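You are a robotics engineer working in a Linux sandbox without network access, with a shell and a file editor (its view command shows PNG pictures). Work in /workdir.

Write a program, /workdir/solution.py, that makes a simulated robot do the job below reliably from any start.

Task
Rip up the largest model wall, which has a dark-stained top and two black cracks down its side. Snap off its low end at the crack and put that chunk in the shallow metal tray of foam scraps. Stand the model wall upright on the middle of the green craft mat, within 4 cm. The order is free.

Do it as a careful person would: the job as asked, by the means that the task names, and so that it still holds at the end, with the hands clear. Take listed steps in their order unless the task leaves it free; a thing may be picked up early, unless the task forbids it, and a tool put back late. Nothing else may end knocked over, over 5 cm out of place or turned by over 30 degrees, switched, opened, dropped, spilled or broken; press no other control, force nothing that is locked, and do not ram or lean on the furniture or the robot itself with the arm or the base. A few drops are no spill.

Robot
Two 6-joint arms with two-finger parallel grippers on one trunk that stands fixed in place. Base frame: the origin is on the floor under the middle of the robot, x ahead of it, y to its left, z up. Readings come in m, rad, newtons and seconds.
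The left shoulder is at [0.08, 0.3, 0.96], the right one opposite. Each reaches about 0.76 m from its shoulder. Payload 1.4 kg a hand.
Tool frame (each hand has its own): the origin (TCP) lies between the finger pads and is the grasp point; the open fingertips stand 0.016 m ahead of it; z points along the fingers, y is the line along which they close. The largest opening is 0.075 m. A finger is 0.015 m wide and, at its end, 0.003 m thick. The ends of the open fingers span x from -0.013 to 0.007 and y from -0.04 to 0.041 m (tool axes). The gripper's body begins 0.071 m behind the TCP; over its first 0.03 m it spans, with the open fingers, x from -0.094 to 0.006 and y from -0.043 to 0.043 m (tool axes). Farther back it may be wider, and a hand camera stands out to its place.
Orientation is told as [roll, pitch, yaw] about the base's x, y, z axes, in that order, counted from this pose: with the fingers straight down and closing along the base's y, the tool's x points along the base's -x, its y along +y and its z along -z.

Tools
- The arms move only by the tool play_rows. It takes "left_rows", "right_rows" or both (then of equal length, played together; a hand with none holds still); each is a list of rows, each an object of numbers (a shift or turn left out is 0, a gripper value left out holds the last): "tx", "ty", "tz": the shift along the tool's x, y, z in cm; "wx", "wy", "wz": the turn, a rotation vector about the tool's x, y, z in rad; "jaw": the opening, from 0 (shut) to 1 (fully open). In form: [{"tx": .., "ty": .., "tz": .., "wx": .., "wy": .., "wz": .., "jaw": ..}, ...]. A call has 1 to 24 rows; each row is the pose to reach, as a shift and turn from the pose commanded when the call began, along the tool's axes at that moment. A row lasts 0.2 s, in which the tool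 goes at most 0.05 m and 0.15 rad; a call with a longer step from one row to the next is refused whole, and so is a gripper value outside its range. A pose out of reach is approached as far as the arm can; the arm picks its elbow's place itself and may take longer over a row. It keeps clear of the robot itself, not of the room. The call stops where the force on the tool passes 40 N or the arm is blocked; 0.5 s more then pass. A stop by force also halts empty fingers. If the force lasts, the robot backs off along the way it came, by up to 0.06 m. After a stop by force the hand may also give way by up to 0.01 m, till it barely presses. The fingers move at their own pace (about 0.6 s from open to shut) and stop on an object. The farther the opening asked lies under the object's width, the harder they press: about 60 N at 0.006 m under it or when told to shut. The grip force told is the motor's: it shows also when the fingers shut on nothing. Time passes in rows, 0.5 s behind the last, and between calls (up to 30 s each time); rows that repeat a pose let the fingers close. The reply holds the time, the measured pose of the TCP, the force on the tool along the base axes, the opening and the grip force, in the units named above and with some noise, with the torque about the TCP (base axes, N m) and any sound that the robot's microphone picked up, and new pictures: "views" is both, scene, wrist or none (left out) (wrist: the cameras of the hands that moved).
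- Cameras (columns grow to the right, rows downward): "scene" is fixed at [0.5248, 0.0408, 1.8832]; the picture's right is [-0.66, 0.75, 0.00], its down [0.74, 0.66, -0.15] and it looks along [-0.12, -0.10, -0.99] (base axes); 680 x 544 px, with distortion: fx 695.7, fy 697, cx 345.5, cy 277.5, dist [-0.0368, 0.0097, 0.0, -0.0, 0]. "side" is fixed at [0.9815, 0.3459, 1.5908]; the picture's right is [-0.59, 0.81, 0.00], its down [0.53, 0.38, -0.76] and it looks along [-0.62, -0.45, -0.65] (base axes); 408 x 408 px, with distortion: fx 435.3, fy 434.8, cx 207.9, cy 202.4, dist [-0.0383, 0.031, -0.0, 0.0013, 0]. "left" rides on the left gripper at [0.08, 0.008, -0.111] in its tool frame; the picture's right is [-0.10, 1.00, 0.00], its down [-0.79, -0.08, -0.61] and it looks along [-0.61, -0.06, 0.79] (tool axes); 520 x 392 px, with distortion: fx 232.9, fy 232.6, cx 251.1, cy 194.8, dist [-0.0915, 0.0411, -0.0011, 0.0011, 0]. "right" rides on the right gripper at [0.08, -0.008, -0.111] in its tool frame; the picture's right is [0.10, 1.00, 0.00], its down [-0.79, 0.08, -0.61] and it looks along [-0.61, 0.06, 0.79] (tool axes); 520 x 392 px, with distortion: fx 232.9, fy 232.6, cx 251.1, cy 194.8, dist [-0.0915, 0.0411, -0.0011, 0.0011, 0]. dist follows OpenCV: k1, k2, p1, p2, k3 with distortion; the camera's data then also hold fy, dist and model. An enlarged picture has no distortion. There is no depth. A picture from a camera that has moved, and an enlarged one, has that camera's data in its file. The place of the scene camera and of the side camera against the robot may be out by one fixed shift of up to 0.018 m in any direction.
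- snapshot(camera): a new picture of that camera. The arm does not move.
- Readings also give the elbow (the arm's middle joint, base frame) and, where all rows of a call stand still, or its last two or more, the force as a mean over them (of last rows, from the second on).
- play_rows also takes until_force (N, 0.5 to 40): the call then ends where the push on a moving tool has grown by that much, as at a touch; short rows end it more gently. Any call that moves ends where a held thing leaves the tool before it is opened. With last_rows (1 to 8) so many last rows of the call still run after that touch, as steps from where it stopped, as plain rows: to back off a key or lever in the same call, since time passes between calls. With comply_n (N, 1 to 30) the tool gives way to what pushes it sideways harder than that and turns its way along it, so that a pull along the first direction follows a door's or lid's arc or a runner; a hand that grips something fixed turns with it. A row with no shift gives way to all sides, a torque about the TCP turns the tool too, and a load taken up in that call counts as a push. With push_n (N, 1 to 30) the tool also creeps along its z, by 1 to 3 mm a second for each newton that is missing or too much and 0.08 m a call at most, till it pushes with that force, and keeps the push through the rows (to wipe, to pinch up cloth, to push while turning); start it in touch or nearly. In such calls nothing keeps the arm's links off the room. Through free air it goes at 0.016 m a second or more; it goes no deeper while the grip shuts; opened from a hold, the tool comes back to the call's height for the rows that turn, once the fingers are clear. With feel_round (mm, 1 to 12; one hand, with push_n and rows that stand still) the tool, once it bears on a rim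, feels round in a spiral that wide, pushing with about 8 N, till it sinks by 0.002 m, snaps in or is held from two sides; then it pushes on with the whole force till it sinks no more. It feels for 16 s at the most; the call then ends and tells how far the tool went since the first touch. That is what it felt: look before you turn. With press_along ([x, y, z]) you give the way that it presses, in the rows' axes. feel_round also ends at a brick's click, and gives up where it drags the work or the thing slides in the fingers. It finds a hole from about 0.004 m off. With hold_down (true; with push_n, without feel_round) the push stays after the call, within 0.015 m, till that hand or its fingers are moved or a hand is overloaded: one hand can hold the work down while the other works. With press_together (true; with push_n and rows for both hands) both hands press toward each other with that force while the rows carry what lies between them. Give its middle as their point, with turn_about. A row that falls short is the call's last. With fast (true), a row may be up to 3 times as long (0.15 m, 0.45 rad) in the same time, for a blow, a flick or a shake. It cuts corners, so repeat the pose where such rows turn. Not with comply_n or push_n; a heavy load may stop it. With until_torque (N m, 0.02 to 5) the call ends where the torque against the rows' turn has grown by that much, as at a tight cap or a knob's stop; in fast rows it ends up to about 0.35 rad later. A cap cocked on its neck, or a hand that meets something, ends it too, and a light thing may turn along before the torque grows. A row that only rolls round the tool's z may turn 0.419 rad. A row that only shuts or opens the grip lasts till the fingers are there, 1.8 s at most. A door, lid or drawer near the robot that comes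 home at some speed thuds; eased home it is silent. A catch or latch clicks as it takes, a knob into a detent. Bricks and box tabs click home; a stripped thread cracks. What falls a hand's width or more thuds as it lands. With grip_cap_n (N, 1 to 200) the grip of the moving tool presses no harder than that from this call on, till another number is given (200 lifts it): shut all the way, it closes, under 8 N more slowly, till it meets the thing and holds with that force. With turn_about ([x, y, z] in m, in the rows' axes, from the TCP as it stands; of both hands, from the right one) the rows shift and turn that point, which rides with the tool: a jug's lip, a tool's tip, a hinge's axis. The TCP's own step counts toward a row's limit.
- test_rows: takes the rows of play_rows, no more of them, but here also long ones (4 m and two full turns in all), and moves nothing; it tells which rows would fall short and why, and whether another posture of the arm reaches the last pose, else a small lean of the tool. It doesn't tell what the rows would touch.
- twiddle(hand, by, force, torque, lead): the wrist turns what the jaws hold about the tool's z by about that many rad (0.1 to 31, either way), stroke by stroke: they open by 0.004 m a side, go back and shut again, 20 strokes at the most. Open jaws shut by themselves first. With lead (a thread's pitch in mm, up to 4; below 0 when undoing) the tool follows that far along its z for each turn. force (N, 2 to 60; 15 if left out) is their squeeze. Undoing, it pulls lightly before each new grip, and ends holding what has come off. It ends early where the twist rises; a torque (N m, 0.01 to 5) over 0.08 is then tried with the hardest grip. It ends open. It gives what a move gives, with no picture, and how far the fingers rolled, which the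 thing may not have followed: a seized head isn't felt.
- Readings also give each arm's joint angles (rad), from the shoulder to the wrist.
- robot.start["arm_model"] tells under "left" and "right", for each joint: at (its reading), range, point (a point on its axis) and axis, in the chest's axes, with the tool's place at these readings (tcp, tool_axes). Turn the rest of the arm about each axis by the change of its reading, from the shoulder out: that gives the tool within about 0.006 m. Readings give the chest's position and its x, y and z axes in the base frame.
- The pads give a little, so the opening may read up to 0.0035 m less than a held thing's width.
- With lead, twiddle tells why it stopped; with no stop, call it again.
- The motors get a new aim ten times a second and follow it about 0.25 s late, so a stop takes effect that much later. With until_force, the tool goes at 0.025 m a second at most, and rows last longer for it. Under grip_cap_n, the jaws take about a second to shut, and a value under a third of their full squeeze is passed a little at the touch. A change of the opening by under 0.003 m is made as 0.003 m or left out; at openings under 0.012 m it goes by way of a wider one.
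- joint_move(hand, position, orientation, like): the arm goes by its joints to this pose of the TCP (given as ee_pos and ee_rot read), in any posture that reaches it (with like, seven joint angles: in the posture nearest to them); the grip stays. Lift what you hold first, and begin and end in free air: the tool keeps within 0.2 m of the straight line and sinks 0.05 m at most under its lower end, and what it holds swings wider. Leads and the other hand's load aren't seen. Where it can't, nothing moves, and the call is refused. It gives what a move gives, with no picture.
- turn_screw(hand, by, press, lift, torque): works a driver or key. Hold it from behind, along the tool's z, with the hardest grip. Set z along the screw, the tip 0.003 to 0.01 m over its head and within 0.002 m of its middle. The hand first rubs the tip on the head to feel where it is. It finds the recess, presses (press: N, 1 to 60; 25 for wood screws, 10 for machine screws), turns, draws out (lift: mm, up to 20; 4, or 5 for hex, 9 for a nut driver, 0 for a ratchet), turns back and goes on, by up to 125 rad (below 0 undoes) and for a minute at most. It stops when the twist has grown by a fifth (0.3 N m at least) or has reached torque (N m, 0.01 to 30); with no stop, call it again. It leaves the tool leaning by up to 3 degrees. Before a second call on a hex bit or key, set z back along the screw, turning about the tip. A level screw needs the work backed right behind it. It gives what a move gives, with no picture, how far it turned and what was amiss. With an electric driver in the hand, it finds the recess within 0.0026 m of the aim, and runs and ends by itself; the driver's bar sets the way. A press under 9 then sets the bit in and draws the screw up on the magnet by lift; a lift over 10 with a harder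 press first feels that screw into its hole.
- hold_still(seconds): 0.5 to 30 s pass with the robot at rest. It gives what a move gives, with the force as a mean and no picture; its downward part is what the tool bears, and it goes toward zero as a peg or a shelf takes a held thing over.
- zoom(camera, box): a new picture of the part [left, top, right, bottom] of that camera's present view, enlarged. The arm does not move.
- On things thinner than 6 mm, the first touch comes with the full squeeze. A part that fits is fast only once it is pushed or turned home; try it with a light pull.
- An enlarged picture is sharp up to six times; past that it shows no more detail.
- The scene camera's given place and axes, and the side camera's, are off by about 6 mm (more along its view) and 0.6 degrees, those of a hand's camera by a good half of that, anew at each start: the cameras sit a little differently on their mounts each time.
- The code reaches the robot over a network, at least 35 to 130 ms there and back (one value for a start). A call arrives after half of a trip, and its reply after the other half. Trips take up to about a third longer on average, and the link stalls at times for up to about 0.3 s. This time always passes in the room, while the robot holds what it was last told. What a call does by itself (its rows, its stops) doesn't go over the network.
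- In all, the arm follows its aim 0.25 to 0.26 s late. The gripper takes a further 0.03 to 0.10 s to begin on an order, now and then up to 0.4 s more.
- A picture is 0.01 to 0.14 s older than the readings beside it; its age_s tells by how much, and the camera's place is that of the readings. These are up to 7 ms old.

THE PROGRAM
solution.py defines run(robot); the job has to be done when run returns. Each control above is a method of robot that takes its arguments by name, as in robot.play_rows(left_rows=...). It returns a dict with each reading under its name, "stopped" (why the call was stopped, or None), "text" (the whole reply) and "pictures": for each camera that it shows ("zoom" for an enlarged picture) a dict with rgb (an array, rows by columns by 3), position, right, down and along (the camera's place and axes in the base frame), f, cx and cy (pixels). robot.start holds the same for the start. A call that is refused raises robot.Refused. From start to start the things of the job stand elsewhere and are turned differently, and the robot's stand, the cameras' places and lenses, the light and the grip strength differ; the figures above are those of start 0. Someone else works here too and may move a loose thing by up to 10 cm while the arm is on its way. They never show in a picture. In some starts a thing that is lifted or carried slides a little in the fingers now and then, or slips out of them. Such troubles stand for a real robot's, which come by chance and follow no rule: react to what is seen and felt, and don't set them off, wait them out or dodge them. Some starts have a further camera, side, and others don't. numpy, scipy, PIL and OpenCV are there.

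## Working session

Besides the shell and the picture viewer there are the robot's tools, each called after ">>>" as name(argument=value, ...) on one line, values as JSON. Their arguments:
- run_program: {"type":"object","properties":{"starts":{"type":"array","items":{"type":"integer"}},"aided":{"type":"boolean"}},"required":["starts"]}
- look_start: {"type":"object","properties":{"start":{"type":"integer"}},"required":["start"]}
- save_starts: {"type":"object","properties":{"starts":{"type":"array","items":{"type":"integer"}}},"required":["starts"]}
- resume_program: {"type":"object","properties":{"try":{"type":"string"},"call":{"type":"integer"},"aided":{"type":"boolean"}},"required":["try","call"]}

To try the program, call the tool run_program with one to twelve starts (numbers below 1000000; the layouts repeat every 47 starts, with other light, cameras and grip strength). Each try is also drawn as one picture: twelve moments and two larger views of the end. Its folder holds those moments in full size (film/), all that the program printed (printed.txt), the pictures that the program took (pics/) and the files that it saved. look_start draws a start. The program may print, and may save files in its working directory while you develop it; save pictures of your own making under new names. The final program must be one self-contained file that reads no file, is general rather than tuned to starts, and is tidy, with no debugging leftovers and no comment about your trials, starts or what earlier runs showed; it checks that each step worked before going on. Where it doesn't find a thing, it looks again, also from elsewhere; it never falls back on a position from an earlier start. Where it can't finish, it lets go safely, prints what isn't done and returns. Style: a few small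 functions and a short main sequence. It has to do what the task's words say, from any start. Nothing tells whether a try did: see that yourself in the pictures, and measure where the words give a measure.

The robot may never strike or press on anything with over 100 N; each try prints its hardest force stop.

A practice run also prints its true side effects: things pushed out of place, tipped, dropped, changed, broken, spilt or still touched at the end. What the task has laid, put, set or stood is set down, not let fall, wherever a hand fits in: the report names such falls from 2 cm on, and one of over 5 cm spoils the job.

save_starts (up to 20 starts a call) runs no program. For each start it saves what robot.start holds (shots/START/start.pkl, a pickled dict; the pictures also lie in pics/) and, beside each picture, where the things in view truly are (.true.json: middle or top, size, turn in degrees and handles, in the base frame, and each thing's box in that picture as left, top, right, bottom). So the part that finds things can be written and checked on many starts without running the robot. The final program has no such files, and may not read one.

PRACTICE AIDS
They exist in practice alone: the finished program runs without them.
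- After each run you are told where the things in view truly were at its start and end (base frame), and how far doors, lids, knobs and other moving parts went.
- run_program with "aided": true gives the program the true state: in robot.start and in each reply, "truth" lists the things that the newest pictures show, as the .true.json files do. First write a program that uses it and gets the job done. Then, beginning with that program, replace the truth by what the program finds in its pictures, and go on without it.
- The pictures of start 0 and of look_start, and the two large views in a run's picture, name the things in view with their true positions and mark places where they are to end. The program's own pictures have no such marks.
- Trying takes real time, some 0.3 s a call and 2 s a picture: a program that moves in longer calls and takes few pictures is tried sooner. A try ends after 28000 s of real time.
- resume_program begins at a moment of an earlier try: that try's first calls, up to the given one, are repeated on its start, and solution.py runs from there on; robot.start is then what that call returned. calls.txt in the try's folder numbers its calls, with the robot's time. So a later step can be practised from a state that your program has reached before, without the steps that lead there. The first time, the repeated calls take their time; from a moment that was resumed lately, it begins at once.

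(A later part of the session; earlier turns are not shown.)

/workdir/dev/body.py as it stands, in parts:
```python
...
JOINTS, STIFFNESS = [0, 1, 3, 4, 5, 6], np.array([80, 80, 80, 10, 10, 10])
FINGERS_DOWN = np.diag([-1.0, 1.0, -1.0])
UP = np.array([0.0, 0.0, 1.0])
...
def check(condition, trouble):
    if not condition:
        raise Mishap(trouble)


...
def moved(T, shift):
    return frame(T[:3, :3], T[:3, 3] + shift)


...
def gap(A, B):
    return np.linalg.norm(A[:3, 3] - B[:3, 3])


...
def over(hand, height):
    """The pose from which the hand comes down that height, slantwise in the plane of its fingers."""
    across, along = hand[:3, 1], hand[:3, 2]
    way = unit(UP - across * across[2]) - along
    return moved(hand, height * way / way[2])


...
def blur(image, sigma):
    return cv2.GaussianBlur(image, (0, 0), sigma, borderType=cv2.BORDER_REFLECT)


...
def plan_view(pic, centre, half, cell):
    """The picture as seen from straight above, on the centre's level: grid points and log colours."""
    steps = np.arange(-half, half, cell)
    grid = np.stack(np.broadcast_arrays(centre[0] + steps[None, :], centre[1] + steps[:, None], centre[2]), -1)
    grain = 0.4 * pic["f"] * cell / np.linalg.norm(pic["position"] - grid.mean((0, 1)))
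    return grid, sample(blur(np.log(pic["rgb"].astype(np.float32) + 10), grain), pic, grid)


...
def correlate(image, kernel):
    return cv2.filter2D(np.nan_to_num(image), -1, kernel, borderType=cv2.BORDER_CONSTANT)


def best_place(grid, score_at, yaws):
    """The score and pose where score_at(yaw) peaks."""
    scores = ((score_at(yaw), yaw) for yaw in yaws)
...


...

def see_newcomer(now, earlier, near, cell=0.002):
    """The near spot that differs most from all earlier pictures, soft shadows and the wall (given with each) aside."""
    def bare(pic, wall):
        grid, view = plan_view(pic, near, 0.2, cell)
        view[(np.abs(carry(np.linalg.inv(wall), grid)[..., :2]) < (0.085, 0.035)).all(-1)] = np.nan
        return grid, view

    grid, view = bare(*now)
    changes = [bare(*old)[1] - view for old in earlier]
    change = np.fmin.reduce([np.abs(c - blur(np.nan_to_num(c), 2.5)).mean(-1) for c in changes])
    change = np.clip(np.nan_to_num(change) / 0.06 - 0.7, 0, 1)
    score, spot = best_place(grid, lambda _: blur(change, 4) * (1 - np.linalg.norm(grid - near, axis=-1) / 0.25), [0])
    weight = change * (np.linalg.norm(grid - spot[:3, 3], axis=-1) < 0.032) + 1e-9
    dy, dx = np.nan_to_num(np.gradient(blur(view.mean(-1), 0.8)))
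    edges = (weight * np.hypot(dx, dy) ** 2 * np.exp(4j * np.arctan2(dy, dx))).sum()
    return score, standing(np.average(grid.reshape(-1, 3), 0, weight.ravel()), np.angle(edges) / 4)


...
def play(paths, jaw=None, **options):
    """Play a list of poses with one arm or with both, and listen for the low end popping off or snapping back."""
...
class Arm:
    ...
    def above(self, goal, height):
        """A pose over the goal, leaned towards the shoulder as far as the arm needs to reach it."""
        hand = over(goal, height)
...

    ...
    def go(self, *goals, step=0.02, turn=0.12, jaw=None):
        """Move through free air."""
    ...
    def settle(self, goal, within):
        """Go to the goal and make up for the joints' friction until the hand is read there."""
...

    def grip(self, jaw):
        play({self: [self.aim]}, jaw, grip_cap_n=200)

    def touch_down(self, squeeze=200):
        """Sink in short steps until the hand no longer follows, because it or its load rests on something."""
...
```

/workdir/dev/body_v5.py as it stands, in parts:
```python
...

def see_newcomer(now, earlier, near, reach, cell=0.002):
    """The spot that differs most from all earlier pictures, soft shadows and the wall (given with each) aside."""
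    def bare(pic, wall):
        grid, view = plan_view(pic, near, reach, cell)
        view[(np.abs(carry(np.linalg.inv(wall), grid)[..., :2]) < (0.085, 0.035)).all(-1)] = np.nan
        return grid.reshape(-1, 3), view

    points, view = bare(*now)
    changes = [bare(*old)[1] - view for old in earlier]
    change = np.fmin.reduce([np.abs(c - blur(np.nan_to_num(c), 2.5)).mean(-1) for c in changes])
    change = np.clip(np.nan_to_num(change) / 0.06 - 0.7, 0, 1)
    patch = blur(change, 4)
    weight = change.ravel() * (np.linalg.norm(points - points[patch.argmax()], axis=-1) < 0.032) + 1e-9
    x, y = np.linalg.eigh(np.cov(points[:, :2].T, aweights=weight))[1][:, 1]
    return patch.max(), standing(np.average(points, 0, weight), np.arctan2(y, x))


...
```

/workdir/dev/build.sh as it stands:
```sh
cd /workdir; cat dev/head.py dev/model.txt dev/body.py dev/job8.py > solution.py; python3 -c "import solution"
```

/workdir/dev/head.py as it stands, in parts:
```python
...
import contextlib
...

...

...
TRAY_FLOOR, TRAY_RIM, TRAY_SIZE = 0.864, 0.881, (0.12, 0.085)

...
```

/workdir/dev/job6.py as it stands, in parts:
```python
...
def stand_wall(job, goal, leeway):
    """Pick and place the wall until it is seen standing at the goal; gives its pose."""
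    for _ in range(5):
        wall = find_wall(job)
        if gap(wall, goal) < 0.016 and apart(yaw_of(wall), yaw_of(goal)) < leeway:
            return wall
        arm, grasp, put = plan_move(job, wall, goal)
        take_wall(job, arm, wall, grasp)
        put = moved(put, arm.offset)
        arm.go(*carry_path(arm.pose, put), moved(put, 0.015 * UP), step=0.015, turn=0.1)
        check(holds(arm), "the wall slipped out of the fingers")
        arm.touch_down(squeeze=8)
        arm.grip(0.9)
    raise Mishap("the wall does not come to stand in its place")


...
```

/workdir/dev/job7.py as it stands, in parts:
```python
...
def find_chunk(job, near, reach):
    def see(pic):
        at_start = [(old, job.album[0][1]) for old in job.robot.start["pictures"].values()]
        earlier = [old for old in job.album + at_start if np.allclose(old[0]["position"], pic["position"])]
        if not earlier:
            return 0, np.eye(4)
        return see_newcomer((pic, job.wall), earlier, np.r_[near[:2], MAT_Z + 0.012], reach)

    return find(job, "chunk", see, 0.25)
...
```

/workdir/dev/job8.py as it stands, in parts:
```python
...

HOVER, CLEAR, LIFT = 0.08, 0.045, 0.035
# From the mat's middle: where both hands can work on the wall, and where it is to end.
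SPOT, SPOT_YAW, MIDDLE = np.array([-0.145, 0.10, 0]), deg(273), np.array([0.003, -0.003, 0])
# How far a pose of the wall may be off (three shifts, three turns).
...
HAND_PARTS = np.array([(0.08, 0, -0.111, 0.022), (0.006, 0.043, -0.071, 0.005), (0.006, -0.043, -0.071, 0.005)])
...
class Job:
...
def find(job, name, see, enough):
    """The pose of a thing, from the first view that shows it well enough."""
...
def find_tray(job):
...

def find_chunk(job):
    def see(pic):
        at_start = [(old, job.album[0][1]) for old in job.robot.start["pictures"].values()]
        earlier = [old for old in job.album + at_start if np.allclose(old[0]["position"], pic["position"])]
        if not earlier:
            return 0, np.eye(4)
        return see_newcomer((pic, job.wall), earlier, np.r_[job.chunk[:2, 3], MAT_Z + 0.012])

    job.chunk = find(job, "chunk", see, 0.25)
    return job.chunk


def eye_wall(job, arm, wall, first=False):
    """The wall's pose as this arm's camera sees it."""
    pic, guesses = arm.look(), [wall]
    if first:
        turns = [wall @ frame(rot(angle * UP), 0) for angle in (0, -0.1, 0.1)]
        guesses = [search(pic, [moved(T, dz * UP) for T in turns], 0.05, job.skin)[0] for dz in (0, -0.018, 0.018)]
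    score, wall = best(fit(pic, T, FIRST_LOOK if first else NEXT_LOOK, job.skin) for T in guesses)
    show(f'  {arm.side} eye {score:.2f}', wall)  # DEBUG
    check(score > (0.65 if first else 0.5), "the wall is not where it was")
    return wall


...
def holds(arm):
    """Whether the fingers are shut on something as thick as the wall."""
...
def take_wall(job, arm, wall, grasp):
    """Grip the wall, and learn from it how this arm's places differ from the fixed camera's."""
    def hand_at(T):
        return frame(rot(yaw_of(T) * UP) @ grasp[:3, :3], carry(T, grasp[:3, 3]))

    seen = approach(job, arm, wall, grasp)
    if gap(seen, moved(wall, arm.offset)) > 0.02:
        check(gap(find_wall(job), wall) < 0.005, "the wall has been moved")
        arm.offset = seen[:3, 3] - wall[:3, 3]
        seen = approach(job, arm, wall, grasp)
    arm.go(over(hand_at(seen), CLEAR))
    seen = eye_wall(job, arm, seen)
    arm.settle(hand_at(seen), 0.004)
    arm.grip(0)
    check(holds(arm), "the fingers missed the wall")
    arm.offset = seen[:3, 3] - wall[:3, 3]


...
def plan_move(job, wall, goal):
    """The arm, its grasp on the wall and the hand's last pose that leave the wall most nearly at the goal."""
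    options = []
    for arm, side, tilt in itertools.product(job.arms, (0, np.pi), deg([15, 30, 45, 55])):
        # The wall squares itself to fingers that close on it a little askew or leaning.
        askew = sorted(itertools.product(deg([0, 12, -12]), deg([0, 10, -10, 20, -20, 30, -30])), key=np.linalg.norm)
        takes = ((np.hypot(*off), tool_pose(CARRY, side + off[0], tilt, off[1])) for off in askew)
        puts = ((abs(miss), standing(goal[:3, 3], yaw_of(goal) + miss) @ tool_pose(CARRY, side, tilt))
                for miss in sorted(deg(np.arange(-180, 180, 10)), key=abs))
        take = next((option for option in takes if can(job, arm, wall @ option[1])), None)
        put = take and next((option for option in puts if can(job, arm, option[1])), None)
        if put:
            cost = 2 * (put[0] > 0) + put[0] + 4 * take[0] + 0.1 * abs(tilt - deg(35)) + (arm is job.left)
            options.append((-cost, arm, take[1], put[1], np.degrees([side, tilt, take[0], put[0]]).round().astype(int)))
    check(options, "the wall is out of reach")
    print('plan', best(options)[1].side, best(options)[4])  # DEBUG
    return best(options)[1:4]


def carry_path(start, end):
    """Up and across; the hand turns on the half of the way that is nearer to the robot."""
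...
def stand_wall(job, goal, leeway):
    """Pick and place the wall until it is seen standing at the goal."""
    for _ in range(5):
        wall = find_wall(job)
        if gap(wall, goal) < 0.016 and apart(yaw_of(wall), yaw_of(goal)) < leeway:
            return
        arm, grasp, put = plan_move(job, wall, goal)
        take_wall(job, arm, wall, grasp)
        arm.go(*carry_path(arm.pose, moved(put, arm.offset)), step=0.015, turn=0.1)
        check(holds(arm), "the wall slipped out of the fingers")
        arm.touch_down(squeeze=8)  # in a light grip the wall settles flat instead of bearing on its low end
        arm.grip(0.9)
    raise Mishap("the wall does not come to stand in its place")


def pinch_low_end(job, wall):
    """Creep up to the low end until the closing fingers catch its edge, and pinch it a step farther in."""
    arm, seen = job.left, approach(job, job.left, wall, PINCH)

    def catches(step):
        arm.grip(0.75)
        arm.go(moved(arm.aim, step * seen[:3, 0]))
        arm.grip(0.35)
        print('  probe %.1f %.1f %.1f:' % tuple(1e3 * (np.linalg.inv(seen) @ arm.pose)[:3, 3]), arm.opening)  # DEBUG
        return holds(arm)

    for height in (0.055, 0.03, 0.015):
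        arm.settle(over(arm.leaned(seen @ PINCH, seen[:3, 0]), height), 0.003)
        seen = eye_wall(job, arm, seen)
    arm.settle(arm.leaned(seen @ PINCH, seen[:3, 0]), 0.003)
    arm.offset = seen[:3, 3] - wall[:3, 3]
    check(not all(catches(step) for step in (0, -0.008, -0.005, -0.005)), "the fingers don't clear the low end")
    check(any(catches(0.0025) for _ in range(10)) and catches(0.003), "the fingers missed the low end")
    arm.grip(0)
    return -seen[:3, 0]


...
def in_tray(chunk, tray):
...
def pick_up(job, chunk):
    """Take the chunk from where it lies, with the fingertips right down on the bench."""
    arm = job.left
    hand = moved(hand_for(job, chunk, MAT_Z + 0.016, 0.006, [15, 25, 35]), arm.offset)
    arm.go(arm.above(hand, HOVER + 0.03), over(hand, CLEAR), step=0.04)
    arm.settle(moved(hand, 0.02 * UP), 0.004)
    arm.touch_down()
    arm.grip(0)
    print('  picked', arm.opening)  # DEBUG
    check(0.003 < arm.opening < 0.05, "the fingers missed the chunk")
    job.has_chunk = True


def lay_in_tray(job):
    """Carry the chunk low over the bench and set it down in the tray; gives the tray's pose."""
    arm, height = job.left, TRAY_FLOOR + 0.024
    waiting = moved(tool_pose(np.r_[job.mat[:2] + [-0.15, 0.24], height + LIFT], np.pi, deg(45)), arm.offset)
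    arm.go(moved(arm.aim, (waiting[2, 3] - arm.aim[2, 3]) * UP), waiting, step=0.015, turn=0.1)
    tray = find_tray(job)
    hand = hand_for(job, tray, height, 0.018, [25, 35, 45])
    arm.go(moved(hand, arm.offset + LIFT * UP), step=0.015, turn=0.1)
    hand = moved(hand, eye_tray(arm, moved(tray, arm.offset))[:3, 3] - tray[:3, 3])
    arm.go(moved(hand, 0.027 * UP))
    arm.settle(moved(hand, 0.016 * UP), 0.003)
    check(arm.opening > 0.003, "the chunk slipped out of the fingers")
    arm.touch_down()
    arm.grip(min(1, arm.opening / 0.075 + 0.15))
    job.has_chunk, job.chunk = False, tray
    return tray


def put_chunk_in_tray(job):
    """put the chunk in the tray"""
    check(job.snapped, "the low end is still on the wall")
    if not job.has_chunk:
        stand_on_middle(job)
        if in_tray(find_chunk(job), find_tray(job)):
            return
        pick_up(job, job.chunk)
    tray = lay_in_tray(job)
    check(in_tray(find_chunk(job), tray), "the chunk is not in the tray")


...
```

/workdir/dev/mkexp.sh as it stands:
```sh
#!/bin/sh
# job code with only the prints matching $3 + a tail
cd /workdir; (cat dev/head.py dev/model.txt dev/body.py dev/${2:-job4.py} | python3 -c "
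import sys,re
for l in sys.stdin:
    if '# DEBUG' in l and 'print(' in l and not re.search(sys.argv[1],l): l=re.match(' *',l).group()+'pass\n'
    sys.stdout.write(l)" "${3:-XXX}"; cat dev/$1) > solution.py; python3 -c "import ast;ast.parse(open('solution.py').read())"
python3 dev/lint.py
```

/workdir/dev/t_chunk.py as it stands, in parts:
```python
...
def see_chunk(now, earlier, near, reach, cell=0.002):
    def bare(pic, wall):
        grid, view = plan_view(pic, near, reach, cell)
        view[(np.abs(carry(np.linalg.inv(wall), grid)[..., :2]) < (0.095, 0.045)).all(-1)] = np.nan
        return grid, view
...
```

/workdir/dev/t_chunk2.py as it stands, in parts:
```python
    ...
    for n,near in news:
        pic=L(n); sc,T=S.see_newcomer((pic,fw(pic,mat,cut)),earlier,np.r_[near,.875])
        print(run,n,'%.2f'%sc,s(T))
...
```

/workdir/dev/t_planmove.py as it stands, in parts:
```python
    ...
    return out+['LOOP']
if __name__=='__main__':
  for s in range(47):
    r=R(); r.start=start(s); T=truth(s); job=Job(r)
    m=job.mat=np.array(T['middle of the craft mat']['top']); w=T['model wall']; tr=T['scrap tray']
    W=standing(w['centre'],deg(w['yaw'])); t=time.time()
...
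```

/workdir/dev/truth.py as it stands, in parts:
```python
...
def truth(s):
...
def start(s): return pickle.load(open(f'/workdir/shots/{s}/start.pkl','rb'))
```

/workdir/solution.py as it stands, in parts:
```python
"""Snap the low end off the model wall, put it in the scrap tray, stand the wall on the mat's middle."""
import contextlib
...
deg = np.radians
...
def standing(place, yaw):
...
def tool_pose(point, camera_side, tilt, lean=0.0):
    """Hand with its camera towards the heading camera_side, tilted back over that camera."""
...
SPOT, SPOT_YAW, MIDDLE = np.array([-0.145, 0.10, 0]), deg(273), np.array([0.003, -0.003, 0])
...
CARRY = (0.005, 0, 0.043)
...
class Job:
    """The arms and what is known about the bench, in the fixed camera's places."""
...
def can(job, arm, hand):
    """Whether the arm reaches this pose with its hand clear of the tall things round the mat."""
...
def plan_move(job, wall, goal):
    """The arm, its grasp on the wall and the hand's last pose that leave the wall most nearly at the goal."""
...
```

View /workdir/dev/tmp.png

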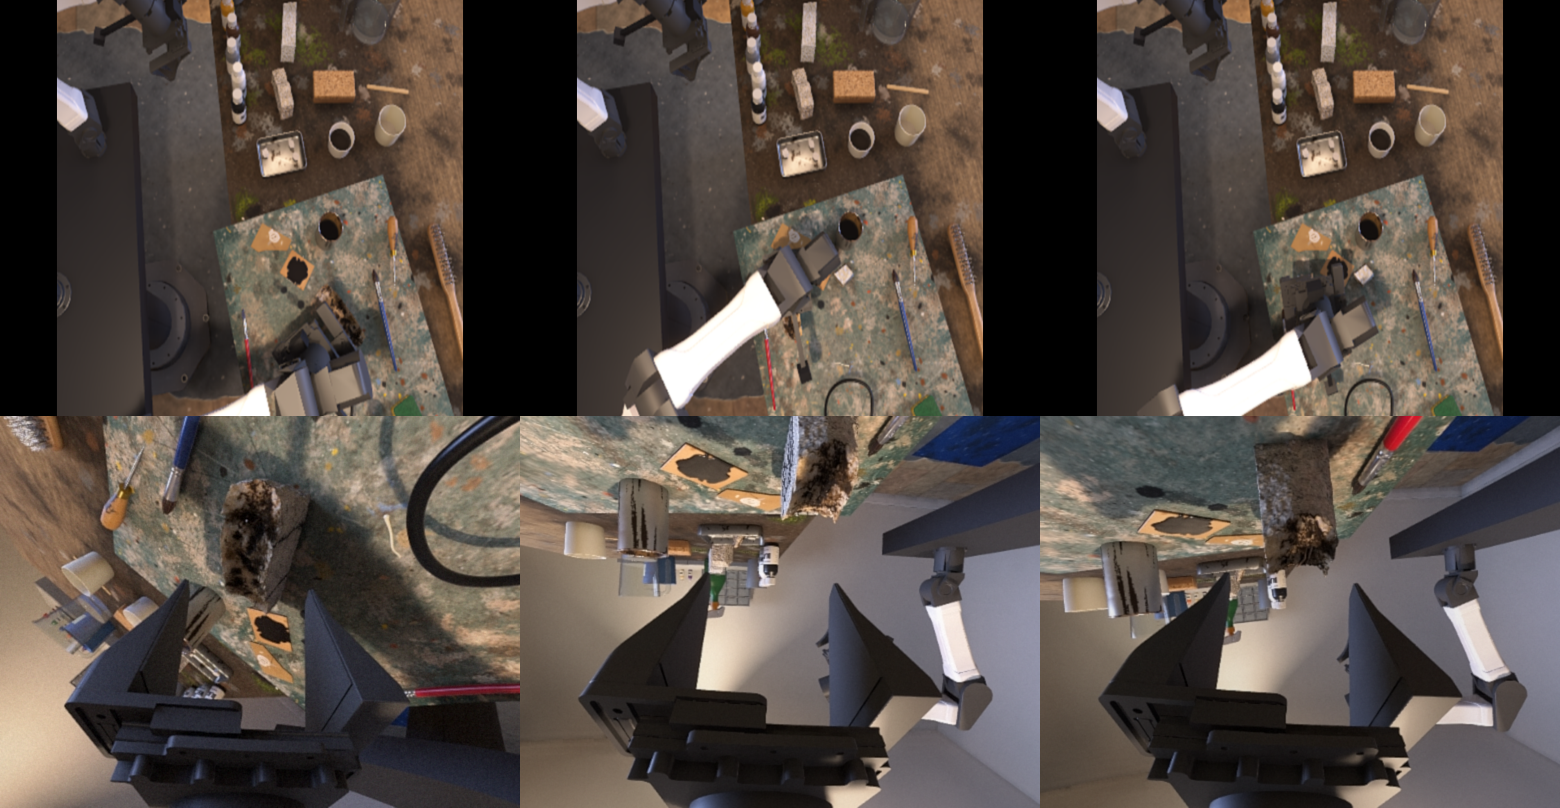

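```bash
cd /workdir && sh dev/build.sh && cat dev/truth.py | head -20; cat > dev/t_lean.py <<'E'
import sys,time,numpy as np,io,contextlib
sys.path.insert(0,'dev'); sys.path.insert(0,'.')
from truth import *
from solution import *
from multiprocessing import Pool
class R: pass
def one(s):
    r=R(); r.start=start(s); T=truth(s); job=Job(r)
    m=job.mat=np.array(T['middle of the craft mat']['top']); w=T['model wall']
    W=standing(w['centre'],deg(w['yaw']))
    f=io.StringIO()
    with contextlib.redirect_stdout(f): plan_move(job,W,standing(m+SPOT,SPOT_YAW)); plan_move(job,standing(m+SPOT,SPOT_YAW),standing(m+MIDDLE,np.pi))
    out=f"{s} mat{m[:2]} w{np.round(w['centre'][:2],2)} {w['yaw']} "+' '.join(f.getvalue().replace('plan','').split())
    res=[]
    for ask in (0,12,20,28):
        b=None
        for lean in (0,5,10,15,20,25,30):
            for arm,side,tilt,sa,sl in itertools.product(job.arms,(0,np.pi),(15,30,45,55),{ask,-ask,0},{lean,-lean}):
                if can(job,arm,W@tool_pose(CARRY,side+deg(sa),deg(tilt),deg(sl))): b=lean;break
            if b is not None: break
        res.append(b)
        if b==0: break
    return out+'  '+str(res)
if __name__=='__main__':
    with Pool(4) as p:
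        for l in p.imap(one,range(47)): print(l)
E
nproc; time python3 dev/t_lean.py; python3 - <<'E'
import sys; sys.path.insert(0,'dev')
from truth import *
m=start(0)['arm_model']['right']
for k in ('range','point','axis','at'): print(k,m[k])
print(m['tcp'])
E
```

```text
import json,pickle
def truth(s):
    T={}
    for c in ['left','right','side','scene']:
        for t in json.load(open(f'/workdir/shots/{s}/pics/000_{c}.true.json'))['things']: T[t['name']]=t
    return T
def start(s): return pickle.load(open(f'/workdir/shots/{s}/start.pkl','rb'))
2
0 mat[ 0.612 -0.254] w[ 0.52 -0.13] -20.0 left [180 55 0 0] right [ 0 30 0 0]  [0]
1 mat[ 0.612 -0.204] w[ 0.57 -0.13] -105.0 right [ 0 45 0 0] right [ 0 30 0 0]  [0]
2 mat[ 0.612 -0.254] w[ 0.56 -0.18] -85.0 right [ 0 30 10 0] right [ 0 30 0 0]  [10, 0]
3 mat[ 0.562 -0.254] w[ 0.51 -0.14] -8.0 right [180 15 0 0] right [ 0 30 0 0]  [0]
4 mat[ 0.562 -0.204] w[ 0.54 -0.12] -164.0 right [ 0 30 0 0] right [ 0 30 0 0]  [0]
5 mat[ 0.612 -0.154] w[ 0.43 -0.  ] 3.0 left [180 45 0 0] right [ 0 45 0 0]  [0]
6 mat[ 0.562 -0.204] w[ 0.37 -0.04] 170.0 right [ 0 30 0 0] right [ 0 30 0 0]  [0]
7 mat[ 0.662 -0.154] w[ 0.54 -0.12] -168.0 right [ 0 45 0 0] right [ 0 45 0 0]  [0]
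8 mat[ 0.662 -0.154] w[ 0.54 -0.07] -77.0 right [ 0 45 10 0] right [ 0 45 0 0]  [0]
9 mat[ 0.612 -0.204] w[ 0.5 -0.1] 166.0 right [ 0 30 0 0] right [ 0 30 0 0]  [0]
10 mat[ 0.662 -0.154] w[ 0.58 -0.08] 10.0 left [180 55 16 0] right [ 0 45 0 0]  [0]
11 mat[ 0.612 -0.204] w[ 0.63 -0.15] -60.0 right [ 0 15 30 0] right [ 0 30 0 0]  [20, 10, 0]
12 mat[ 0.612 -0.204] w[ 0.42 -0.06] 3.0 left [180 45 0 0] right [ 0 30 0 0]  [0]
13 mat[ 0.562 -0.204] w[ 0.55 -0.12] -138.0 right [ 0 30 0 0] right [ 0 30 0 0]  [0]
14 mat[ 0.612 -0.254] w[ 0.62 -0.2 ] -159.0 right [ 0 30 0 0] right [ 0 30 0 0]  [0]
15 mat[ 0.562 -0.204] w[ 0.46 -0.16] 6.0 left [180 55 10 0] right [ 0 30 0 0]  [0]
16 mat[ 0.662 -0.204] w[ 0.63 -0.09] -168.0 right [ 0 45 0 0] right [ 0 45 0 0]  [0]
17 mat[ 0.662 -0.254] w[ 0.68 -0.14] 10.0 right [180 55 0 30] right [ 0 45 0 0]  [0]
18 mat[ 0.612 -0.204] w[ 0.51 -0.16] -60.0 right [ 0 15 10 0] right [ 0 30 0 0]  [0]
19 mat[ 0.662 -0.204] w[ 0.56 -0.16] -100.0 right [ 0 45 0 0] right [ 0 45 0 0]  [0]
20 mat[ 0.662 -0.154] w[ 0.66 -0.06] 163.0 right [ 0 55 10 0] right [ 0 45 0 0]  [5, 0]
21 mat[ 0.562 -0.154] w[ 0.5  -0.09] -14.0 left [180 45 0 0] right [ 0 30 0 0]  [0]
22 mat[ 0.662 -0.254] w[ 0.52 -0.15] 71.0 right [180 30 0 30] right [ 0 45 0 0]  [0]
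23 mat[ 0.612 -0.204] w[ 0.62 -0.13] -123.0 right [ 0 45 0 0] right [ 0 30 0 0]  [0]
24 mat[ 0.662 -0.154] w[ 0.54 -0.12] -121.0 right [ 0 45 0 0] right [ 0 45 0 0]  [0]
25 mat[ 0.562 -0.204] w[ 0.45 -0.14] -38.0 left [180 45 0 0] right [ 0 30 0 0]  [0]
26 mat[ 0.562 -0.154] w[ 0.49 -0.06] 124.0 right [ 0 30 10 0] right [ 0 30 0 0]  [0]
27 mat[ 0.562 -0.154] w[ 0.57 -0.11] -110.0 right [ 0 45 0 0] right [ 0 30 0 0]  [0]
28 mat[ 0.612 -0.254] w[ 0.46 -0.14] -80.0 right [ 0 30 0 0] right [ 0 30 0 0]  [0]
29 mat[ 0.562 -0.154] w[ 0.5  -0.08] -169.0 right [ 0 30 0 0] right [ 0 30 0 0]  [0]
30 mat[ 0.562 -0.154] w[ 0.54 -0.12] -99.0 right [ 0 30 0 0] right [ 0 30 0 0]  [0]
31 mat[ 0.662 -0.204] w[ 0.52 -0.05] 10.0 left [180 55 0 0] right [ 0 45 0 0]  [0]
32 mat[ 0.662 -0.204] w[ 0.54 -0.06] 118.0 right [ 0 30 16 0] right [ 0 45 0 0]  [0]
33 mat[ 0.562 -0.154] w[ 0.52 -0.04] 1.0 left [180 45 0 0] right [ 0 30 0 0]  [0]
34 mat[ 0.612 -0.204] w[ 0.49 -0.12] -121.0 right [ 0 30 0 0] right [ 0 30 0 0]  [0]
35 mat[ 0.562 -0.204] w[ 0.48 -0.13] -172.0 right [ 0 30 0 0] right [ 0 30 0 0]  [0]
36 mat[ 0.612 -0.154] w[ 0.64 -0.1 ] -109.0 right [ 0 45 16 0] right [ 0 45 0 0]  [15, 5, 0]
37 mat[ 0.612 -0.154] w[ 0.56 -0.08] 179.0 right [ 0 30 0 0] right [ 0 45 0 0]  [0]
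38 mat[ 0.662 -0.204] w[ 0.65 -0.13] 19.0 right [180 45 0 40] right [ 0 45 0 0]  [0]
39 mat[ 0.612 -0.204] w[ 0.54 -0.15] -166.0 right [ 0 30 0 0] right [ 0 30 0 0]  [0]
40 mat[ 0.612 -0.204] w[ 0.64 -0.17] -94.0 right [ 0 45 16 0] right [ 0 30 0 0]  [20, 10, 5, 0]
41 mat[ 0.562 -0.154] w[ 0.45 -0.1 ] -150.0 right [ 0 30 0 0] right [ 0 30 0 0]  [0]
42 mat[ 0.612 -0.204] w[ 0.49 -0.13] -111.0 right [ 0 30 0 0] right [ 0 30 0 0]  [0]
43 mat[ 0.612 -0.204] w[ 0.6  -0.12] 154.0 right [ 0 45 0 0] right [ 0 30 0 0]  [0]
44 mat[ 0.562 -0.254] w[ 0.52 -0.21] -80.0 right [ 0 30 10 0] right [ 0 30 0 0]  [5, 0]
45 mat[ 0.612 -0.154] w[0.46 0.01] -166.0 right [ 0 30 0 0] right [ 0 45 0 0]  [0]
46 mat[ 0.612 -0.204] w[ 0.62 -0.15] 15.0 right [180 45 0 30] right [ 0 30 0 0]  [0]
range [[-2.58309, 3.01942], [-1.53589, 2.05949], [0.0, 0.0], [0.03491, 3.05433], [-1.53589, 1.53589], [0.03491, 3.10669], [-2.05949, 2.05949]]
point [[0.06, -0.3, -0.0409], [0.08, -0.3, 0.0], [0.08, -0.3, 0.0], [0.1164, -0.3, 0.2615], [0.3493, -0.3003, 0.1646], [0.389, -0.3004, 0.0907], [0.3495, -0.3006, 0.0553]]
axis [[0.0, 0.0, 1.0], [0.0012, 1.0, 0.0], [0.0, 0.0, 0.0], [0.0012, 1.0, 0.0], [0.0012, 1.0, 0.0], [-1.0, 0.0012, -0.0018], [0.0018, -0.0066, -1.0]]
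at [-0.00122, 0.1384, 0.0, 2.06664, 0.9348, 1.57743, -0.00419]
[0.3058, -0.3016, -0.0757]
real	1m24.130s
user	2m45.842s
sys	0m0.156s
```

```bash
cd /workdir && python3 - <<'E'
j=open('dev/job8.py').read(); b=open('dev/body.py').read()
def sub(a,c):
    global j
    assert j.count(a)==1,(a,j.count(a)); j=j.replace(a,c)
def bsub(a,c):
    global b
    assert b.count(a)==1,(a,b.count(a)); b=b.replace(a,c)
sub("HOVER, CLEAR, LIFT = 0.08, 0.045, 0.035","HOVER, CLEAR, LIFT = 0.08, 0.045, 0.05")
sub("np.array([0.003, -0.003, 0])","np.array([0.005, -0.004, 0])")
sub("(0.65 if first else 0.5)","(0.7 if first else 0.58)")
sub('''    arm.go(over(hand_at(seen), CLEAR))
    seen = eye_wall(job, arm, seen)
    arm.settle(hand_at(seen), 0.004)
    arm.grip(0)
''','''    camera_rise = grasp[2, :3] @ HAND_PARTS[0, :3]
    arm.go(arm.above(hand_at(seen), max(CLEAR, 0.072 - camera_rise)))
    seen = eye_wall(job, arm, seen)
    arm.go(over(hand_at(seen), CLEAR))
    arm.settle(hand_at(seen), 0.004)
    arm.grip(0, LIGHT)
    arm.grip(0)
''')
sub('''        askew = sorted(itertools.product(deg([0, 12, -12]), deg([0, 10, -10, 20, -20, 30, -30])), key=np.linalg.norm)
        takes = ((np.hypot(*off), tool_pose(CARRY, side + off[0], tilt, off[1])) for off in askew)
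''','''        askew = sorted((np.hypot(yaw, 2 * lean), yaw, lean)
                       for yaw in deg([0, 10, -10, 18, -18]) for lean in deg([0, 7, -7, 14, -14, 25, -25]))
        takes = ((off, tool_pose(CARRY, side + yaw, tilt, lean), yaw, lean) for off, yaw, lean in askew)
''')
sub("np.degrees([side, tilt, take[0], put[0]])","np.degrees([side, tilt, take[2], take[3], put[0]])")
sub("gap(wall, goal) < 0.016","gap(wall, goal) < 0.02")
sub('''        arm.go(*carry_path(arm.pose, moved(put, arm.offset)), step=0.015, turn=0.1)
        check(holds(arm), "the wall slipped out of the fingers")
        arm.touch_down(squeeze=8)  # in a light grip the wall settles flat instead of bearing on its low end
''','''        put = moved(put, arm.offset)
        arm.go(*carry_path(arm.aim, put), step=0.015, turn=0.1)
        print('   carried', ((arm.pose - put)[:3, 3] * 1e3).round())  # DEBUG
        arm.settle(moved(put, 0.03 * UP), 0.005)
        check(holds(arm), "the wall slipped out of the fingers")
        arm.touch_down(LIGHT)  # in a light grip the wall settles flat instead of bearing on its low end
''')
sub("for _ in range(10)) and","for _ in range(16)) and")
sub("arm.touch_down(squeeze=8)\n","arm.touch_down(LIGHT)\n")
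sub("0.006, [15, 25, 35])","0.006, [15, 25, 35, 45])")
sub('''    arm, height = job.left, TRAY_FLOOR + 0.024
    waiting = moved(tool_pose(np.r_[job.mat[:2] + [-0.15, 0.24], height + LIFT], np.pi, deg(45)), arm.offset)''',
'''    arm, height, lift = job.left, TRAY_FLOOR + 0.024, 0.04
    waiting = moved(tool_pose(np.r_[job.mat[:2] + [-0.15, 0.24], height + lift], np.pi, deg(45)), arm.offset)''')
sub("arm.offset + LIFT * UP","arm.offset + lift * UP")
sub("def find_chunk(job):","def find_chunk(job, reach):")
sub("MAT_Z + 0.012])\n","MAT_Z + 0.012], reach)\n")
sub('''job.chunk = find(job, "chunk", see, 0.25)''','''job.chunk = find(job, "chunk", see, 0.22)''')
sub("in_tray(find_chunk(job), find_tray(job))","in_tray(find_chunk(job, 0.35), find_tray(job))")
sub("in_tray(find_chunk(job), tray)","in_tray(find_chunk(job, 0.15), tray)")
bsub('''    def grip(self, jaw):
        play({self: [self.aim]}, jaw, grip_cap_n=200)

    def touch_down(self, squeeze=200):''','''    def grip(self, jaw, squeeze=FIRM):
        play({self: [self.aim]}, jaw, grip_cap_n=squeeze)

    def touch_down(self, squeeze=FIRM):''')
bsub("FINGERS_DOWN = np.diag","LIGHT, FIRM = 8, 200  # limits of the grip (N)\nFINGERS_DOWN = np.diag")
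bsub("def see_newcomer(now, earlier, near, cell=0.002):","def see_newcomer(now, earlier, near, reach, cell=0.002):")
bsub('''"""The near spot that differs most from all earlier pictures, soft shadows and the wall (given with each) aside."""''','''"""A chunk-sized spot that differs from all earlier pictures, soft shadows and the wall (given with each) aside."""''')
bsub("plan_view(pic, near, 0.2, cell)","plan_view(pic, near, reach, cell)")
bsub('''    score, spot = best_place(grid, lambda _: blur(change, 4) * (1 - np.linalg.norm(grid - near, axis=-1) / 0.25), [0])
''','''    radius = np.hypot(*np.mgrid[-28:29, -28:29]) * cell
    core, ring = radius < 0.015, np.abs(radius - 0.044) < 0.012
    nearness = np.maximum(0, 1 - np.linalg.norm(grid - near, axis=-1) / reach)
    score, spot = best_place(grid, lambda _: correlate(change, core / core.sum() - ring / ring.sum()) * nearness, [0])
''')
open('dev/job8.py','w').write(j); open('dev/body.py','w').write(b)
E
sh dev/build.sh; sed -i 's/np.r_\[near,.875\])/np.r_[near,.875],.35)/' dev/t_chunk2.py; python3 dev/t_chunk2.py
cat > dev/t_lean2.py <<'E'
import sys; sys.path.insert(0,'dev')
from t_lean import *
def one(s):
    r=R(); r.start=start(s); T=truth(s); job=Job(r)
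    m=job.mat=np.array(T['middle of the craft mat']['top']); w=T['model wall']; out=f'{s}'
    for d in ([0,0,0],[.018,0,0],[.013,.013,0]):
        f=io.StringIO(); job.mat=m+d
        with contextlib.redirect_stdout(f): plan_move(job,standing(np.array(w['centre'])+d,deg(w['yaw'])),standing(m+d+SPOT,SPOT_YAW))
        out+=' | '+' '.join(f.getvalue().replace('plan','').split())
    return out
if __name__=='__main__':
    with Pool(2) as p:
        for l in p.imap(one,[2,8,10,11,15,17,18,20,22,26,32,36,38,40,44,46]): print(l)
E
python3 dev/t_lean2.py
```

```text
063_start2 151 0.79 [477  54 863] [0 0 7]
063_start2 168 0.66 [467  85 863] [  0   0 -35]
063_start4 140 0.84 [429  96 863] [0 0 9]
063_start4 166 0.63 [497 208 863] [  0   0 -31]
2 | right [ 0 45 -10 0 0] | right [ 0 30 -10 -7 0] | right [ 0 30 -10 -7 0]
8 | left [180 55 0 0 0] | left [180 55 0 0 0] | left [180 55 0 0 0]
10 | left [180 55 -10 -7 0] | left [180 55 -18 -7 0] | left [180 55 -10 -7 0]
11 | right [ 0 15 -10 -25 0] | right [180 55 18 7 40] | right [180 55 18 7 40]
15 | left [180 55 -10 0 0] | left [180 55 -10 0 0] | left [180 55 -10 0 0]
17 | right [180 55 0 0 30] | right [180 55 0 0 30] | right [180 55 0 0 30]
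18 | right [ 0 15 0 -7 0] | left [180 55 0 0 0] | left [180 55 0 0 0]
20 | right [ 0 55 10 0 0] | right [ 0 55 10 0 0] | right [ 0 55 10 7 0]
22 | right [180 30 0 0 30] | right [180 45 0 0 30] | right [180 45 0 0 30]
26 | right [ 0 45 10 0 0] | right [ 0 55 10 0 0] | right [ 0 30 10 7 0]
32 | right [ 0 55 18 0 0] | right [ 0 45 18 7 0] | right [ 0 55 18 7 0]
36 | right [ 0 45 -10 -7 0] | right [ 0 45 -10 -14 0] | right [ 0 45 -10 -14 0]
38 | right [180 45 0 0 40] | right [180 55 0 0 40] | right [180 45 0 0 40]
40 | right [ 0 45 -18 -7 0] | right [ 0 45 -18 -14 0] | right [ 0 45 -18 -14 0]
44 | right [ 0 30 -10 0 0] | right [ 0 30 0 -7 0] | right [ 0 45 -10 0 0]
46 | right [180 45 0 0 30] | right [180 45 0 0 40] | right [180 45 0 0 40]
```

```bash
cd /workdir && sed -i 's/np.hypot(yaw, 2 \* lean)/np.hypot(yaw, 3 * lean)/' dev/job8.py && cat > dev/log.py <<'E'


_print = print
def print(*a, **k):
    with open('log.txt', 'a') as f:
        _print(*a, file=f)
    if str(a[0]).startswith(('Trouble', 'Not done')):
        _print(*a)
E
sh dev/mkexp.sh log.py job8.py '.'
```

```text
(no output)
```

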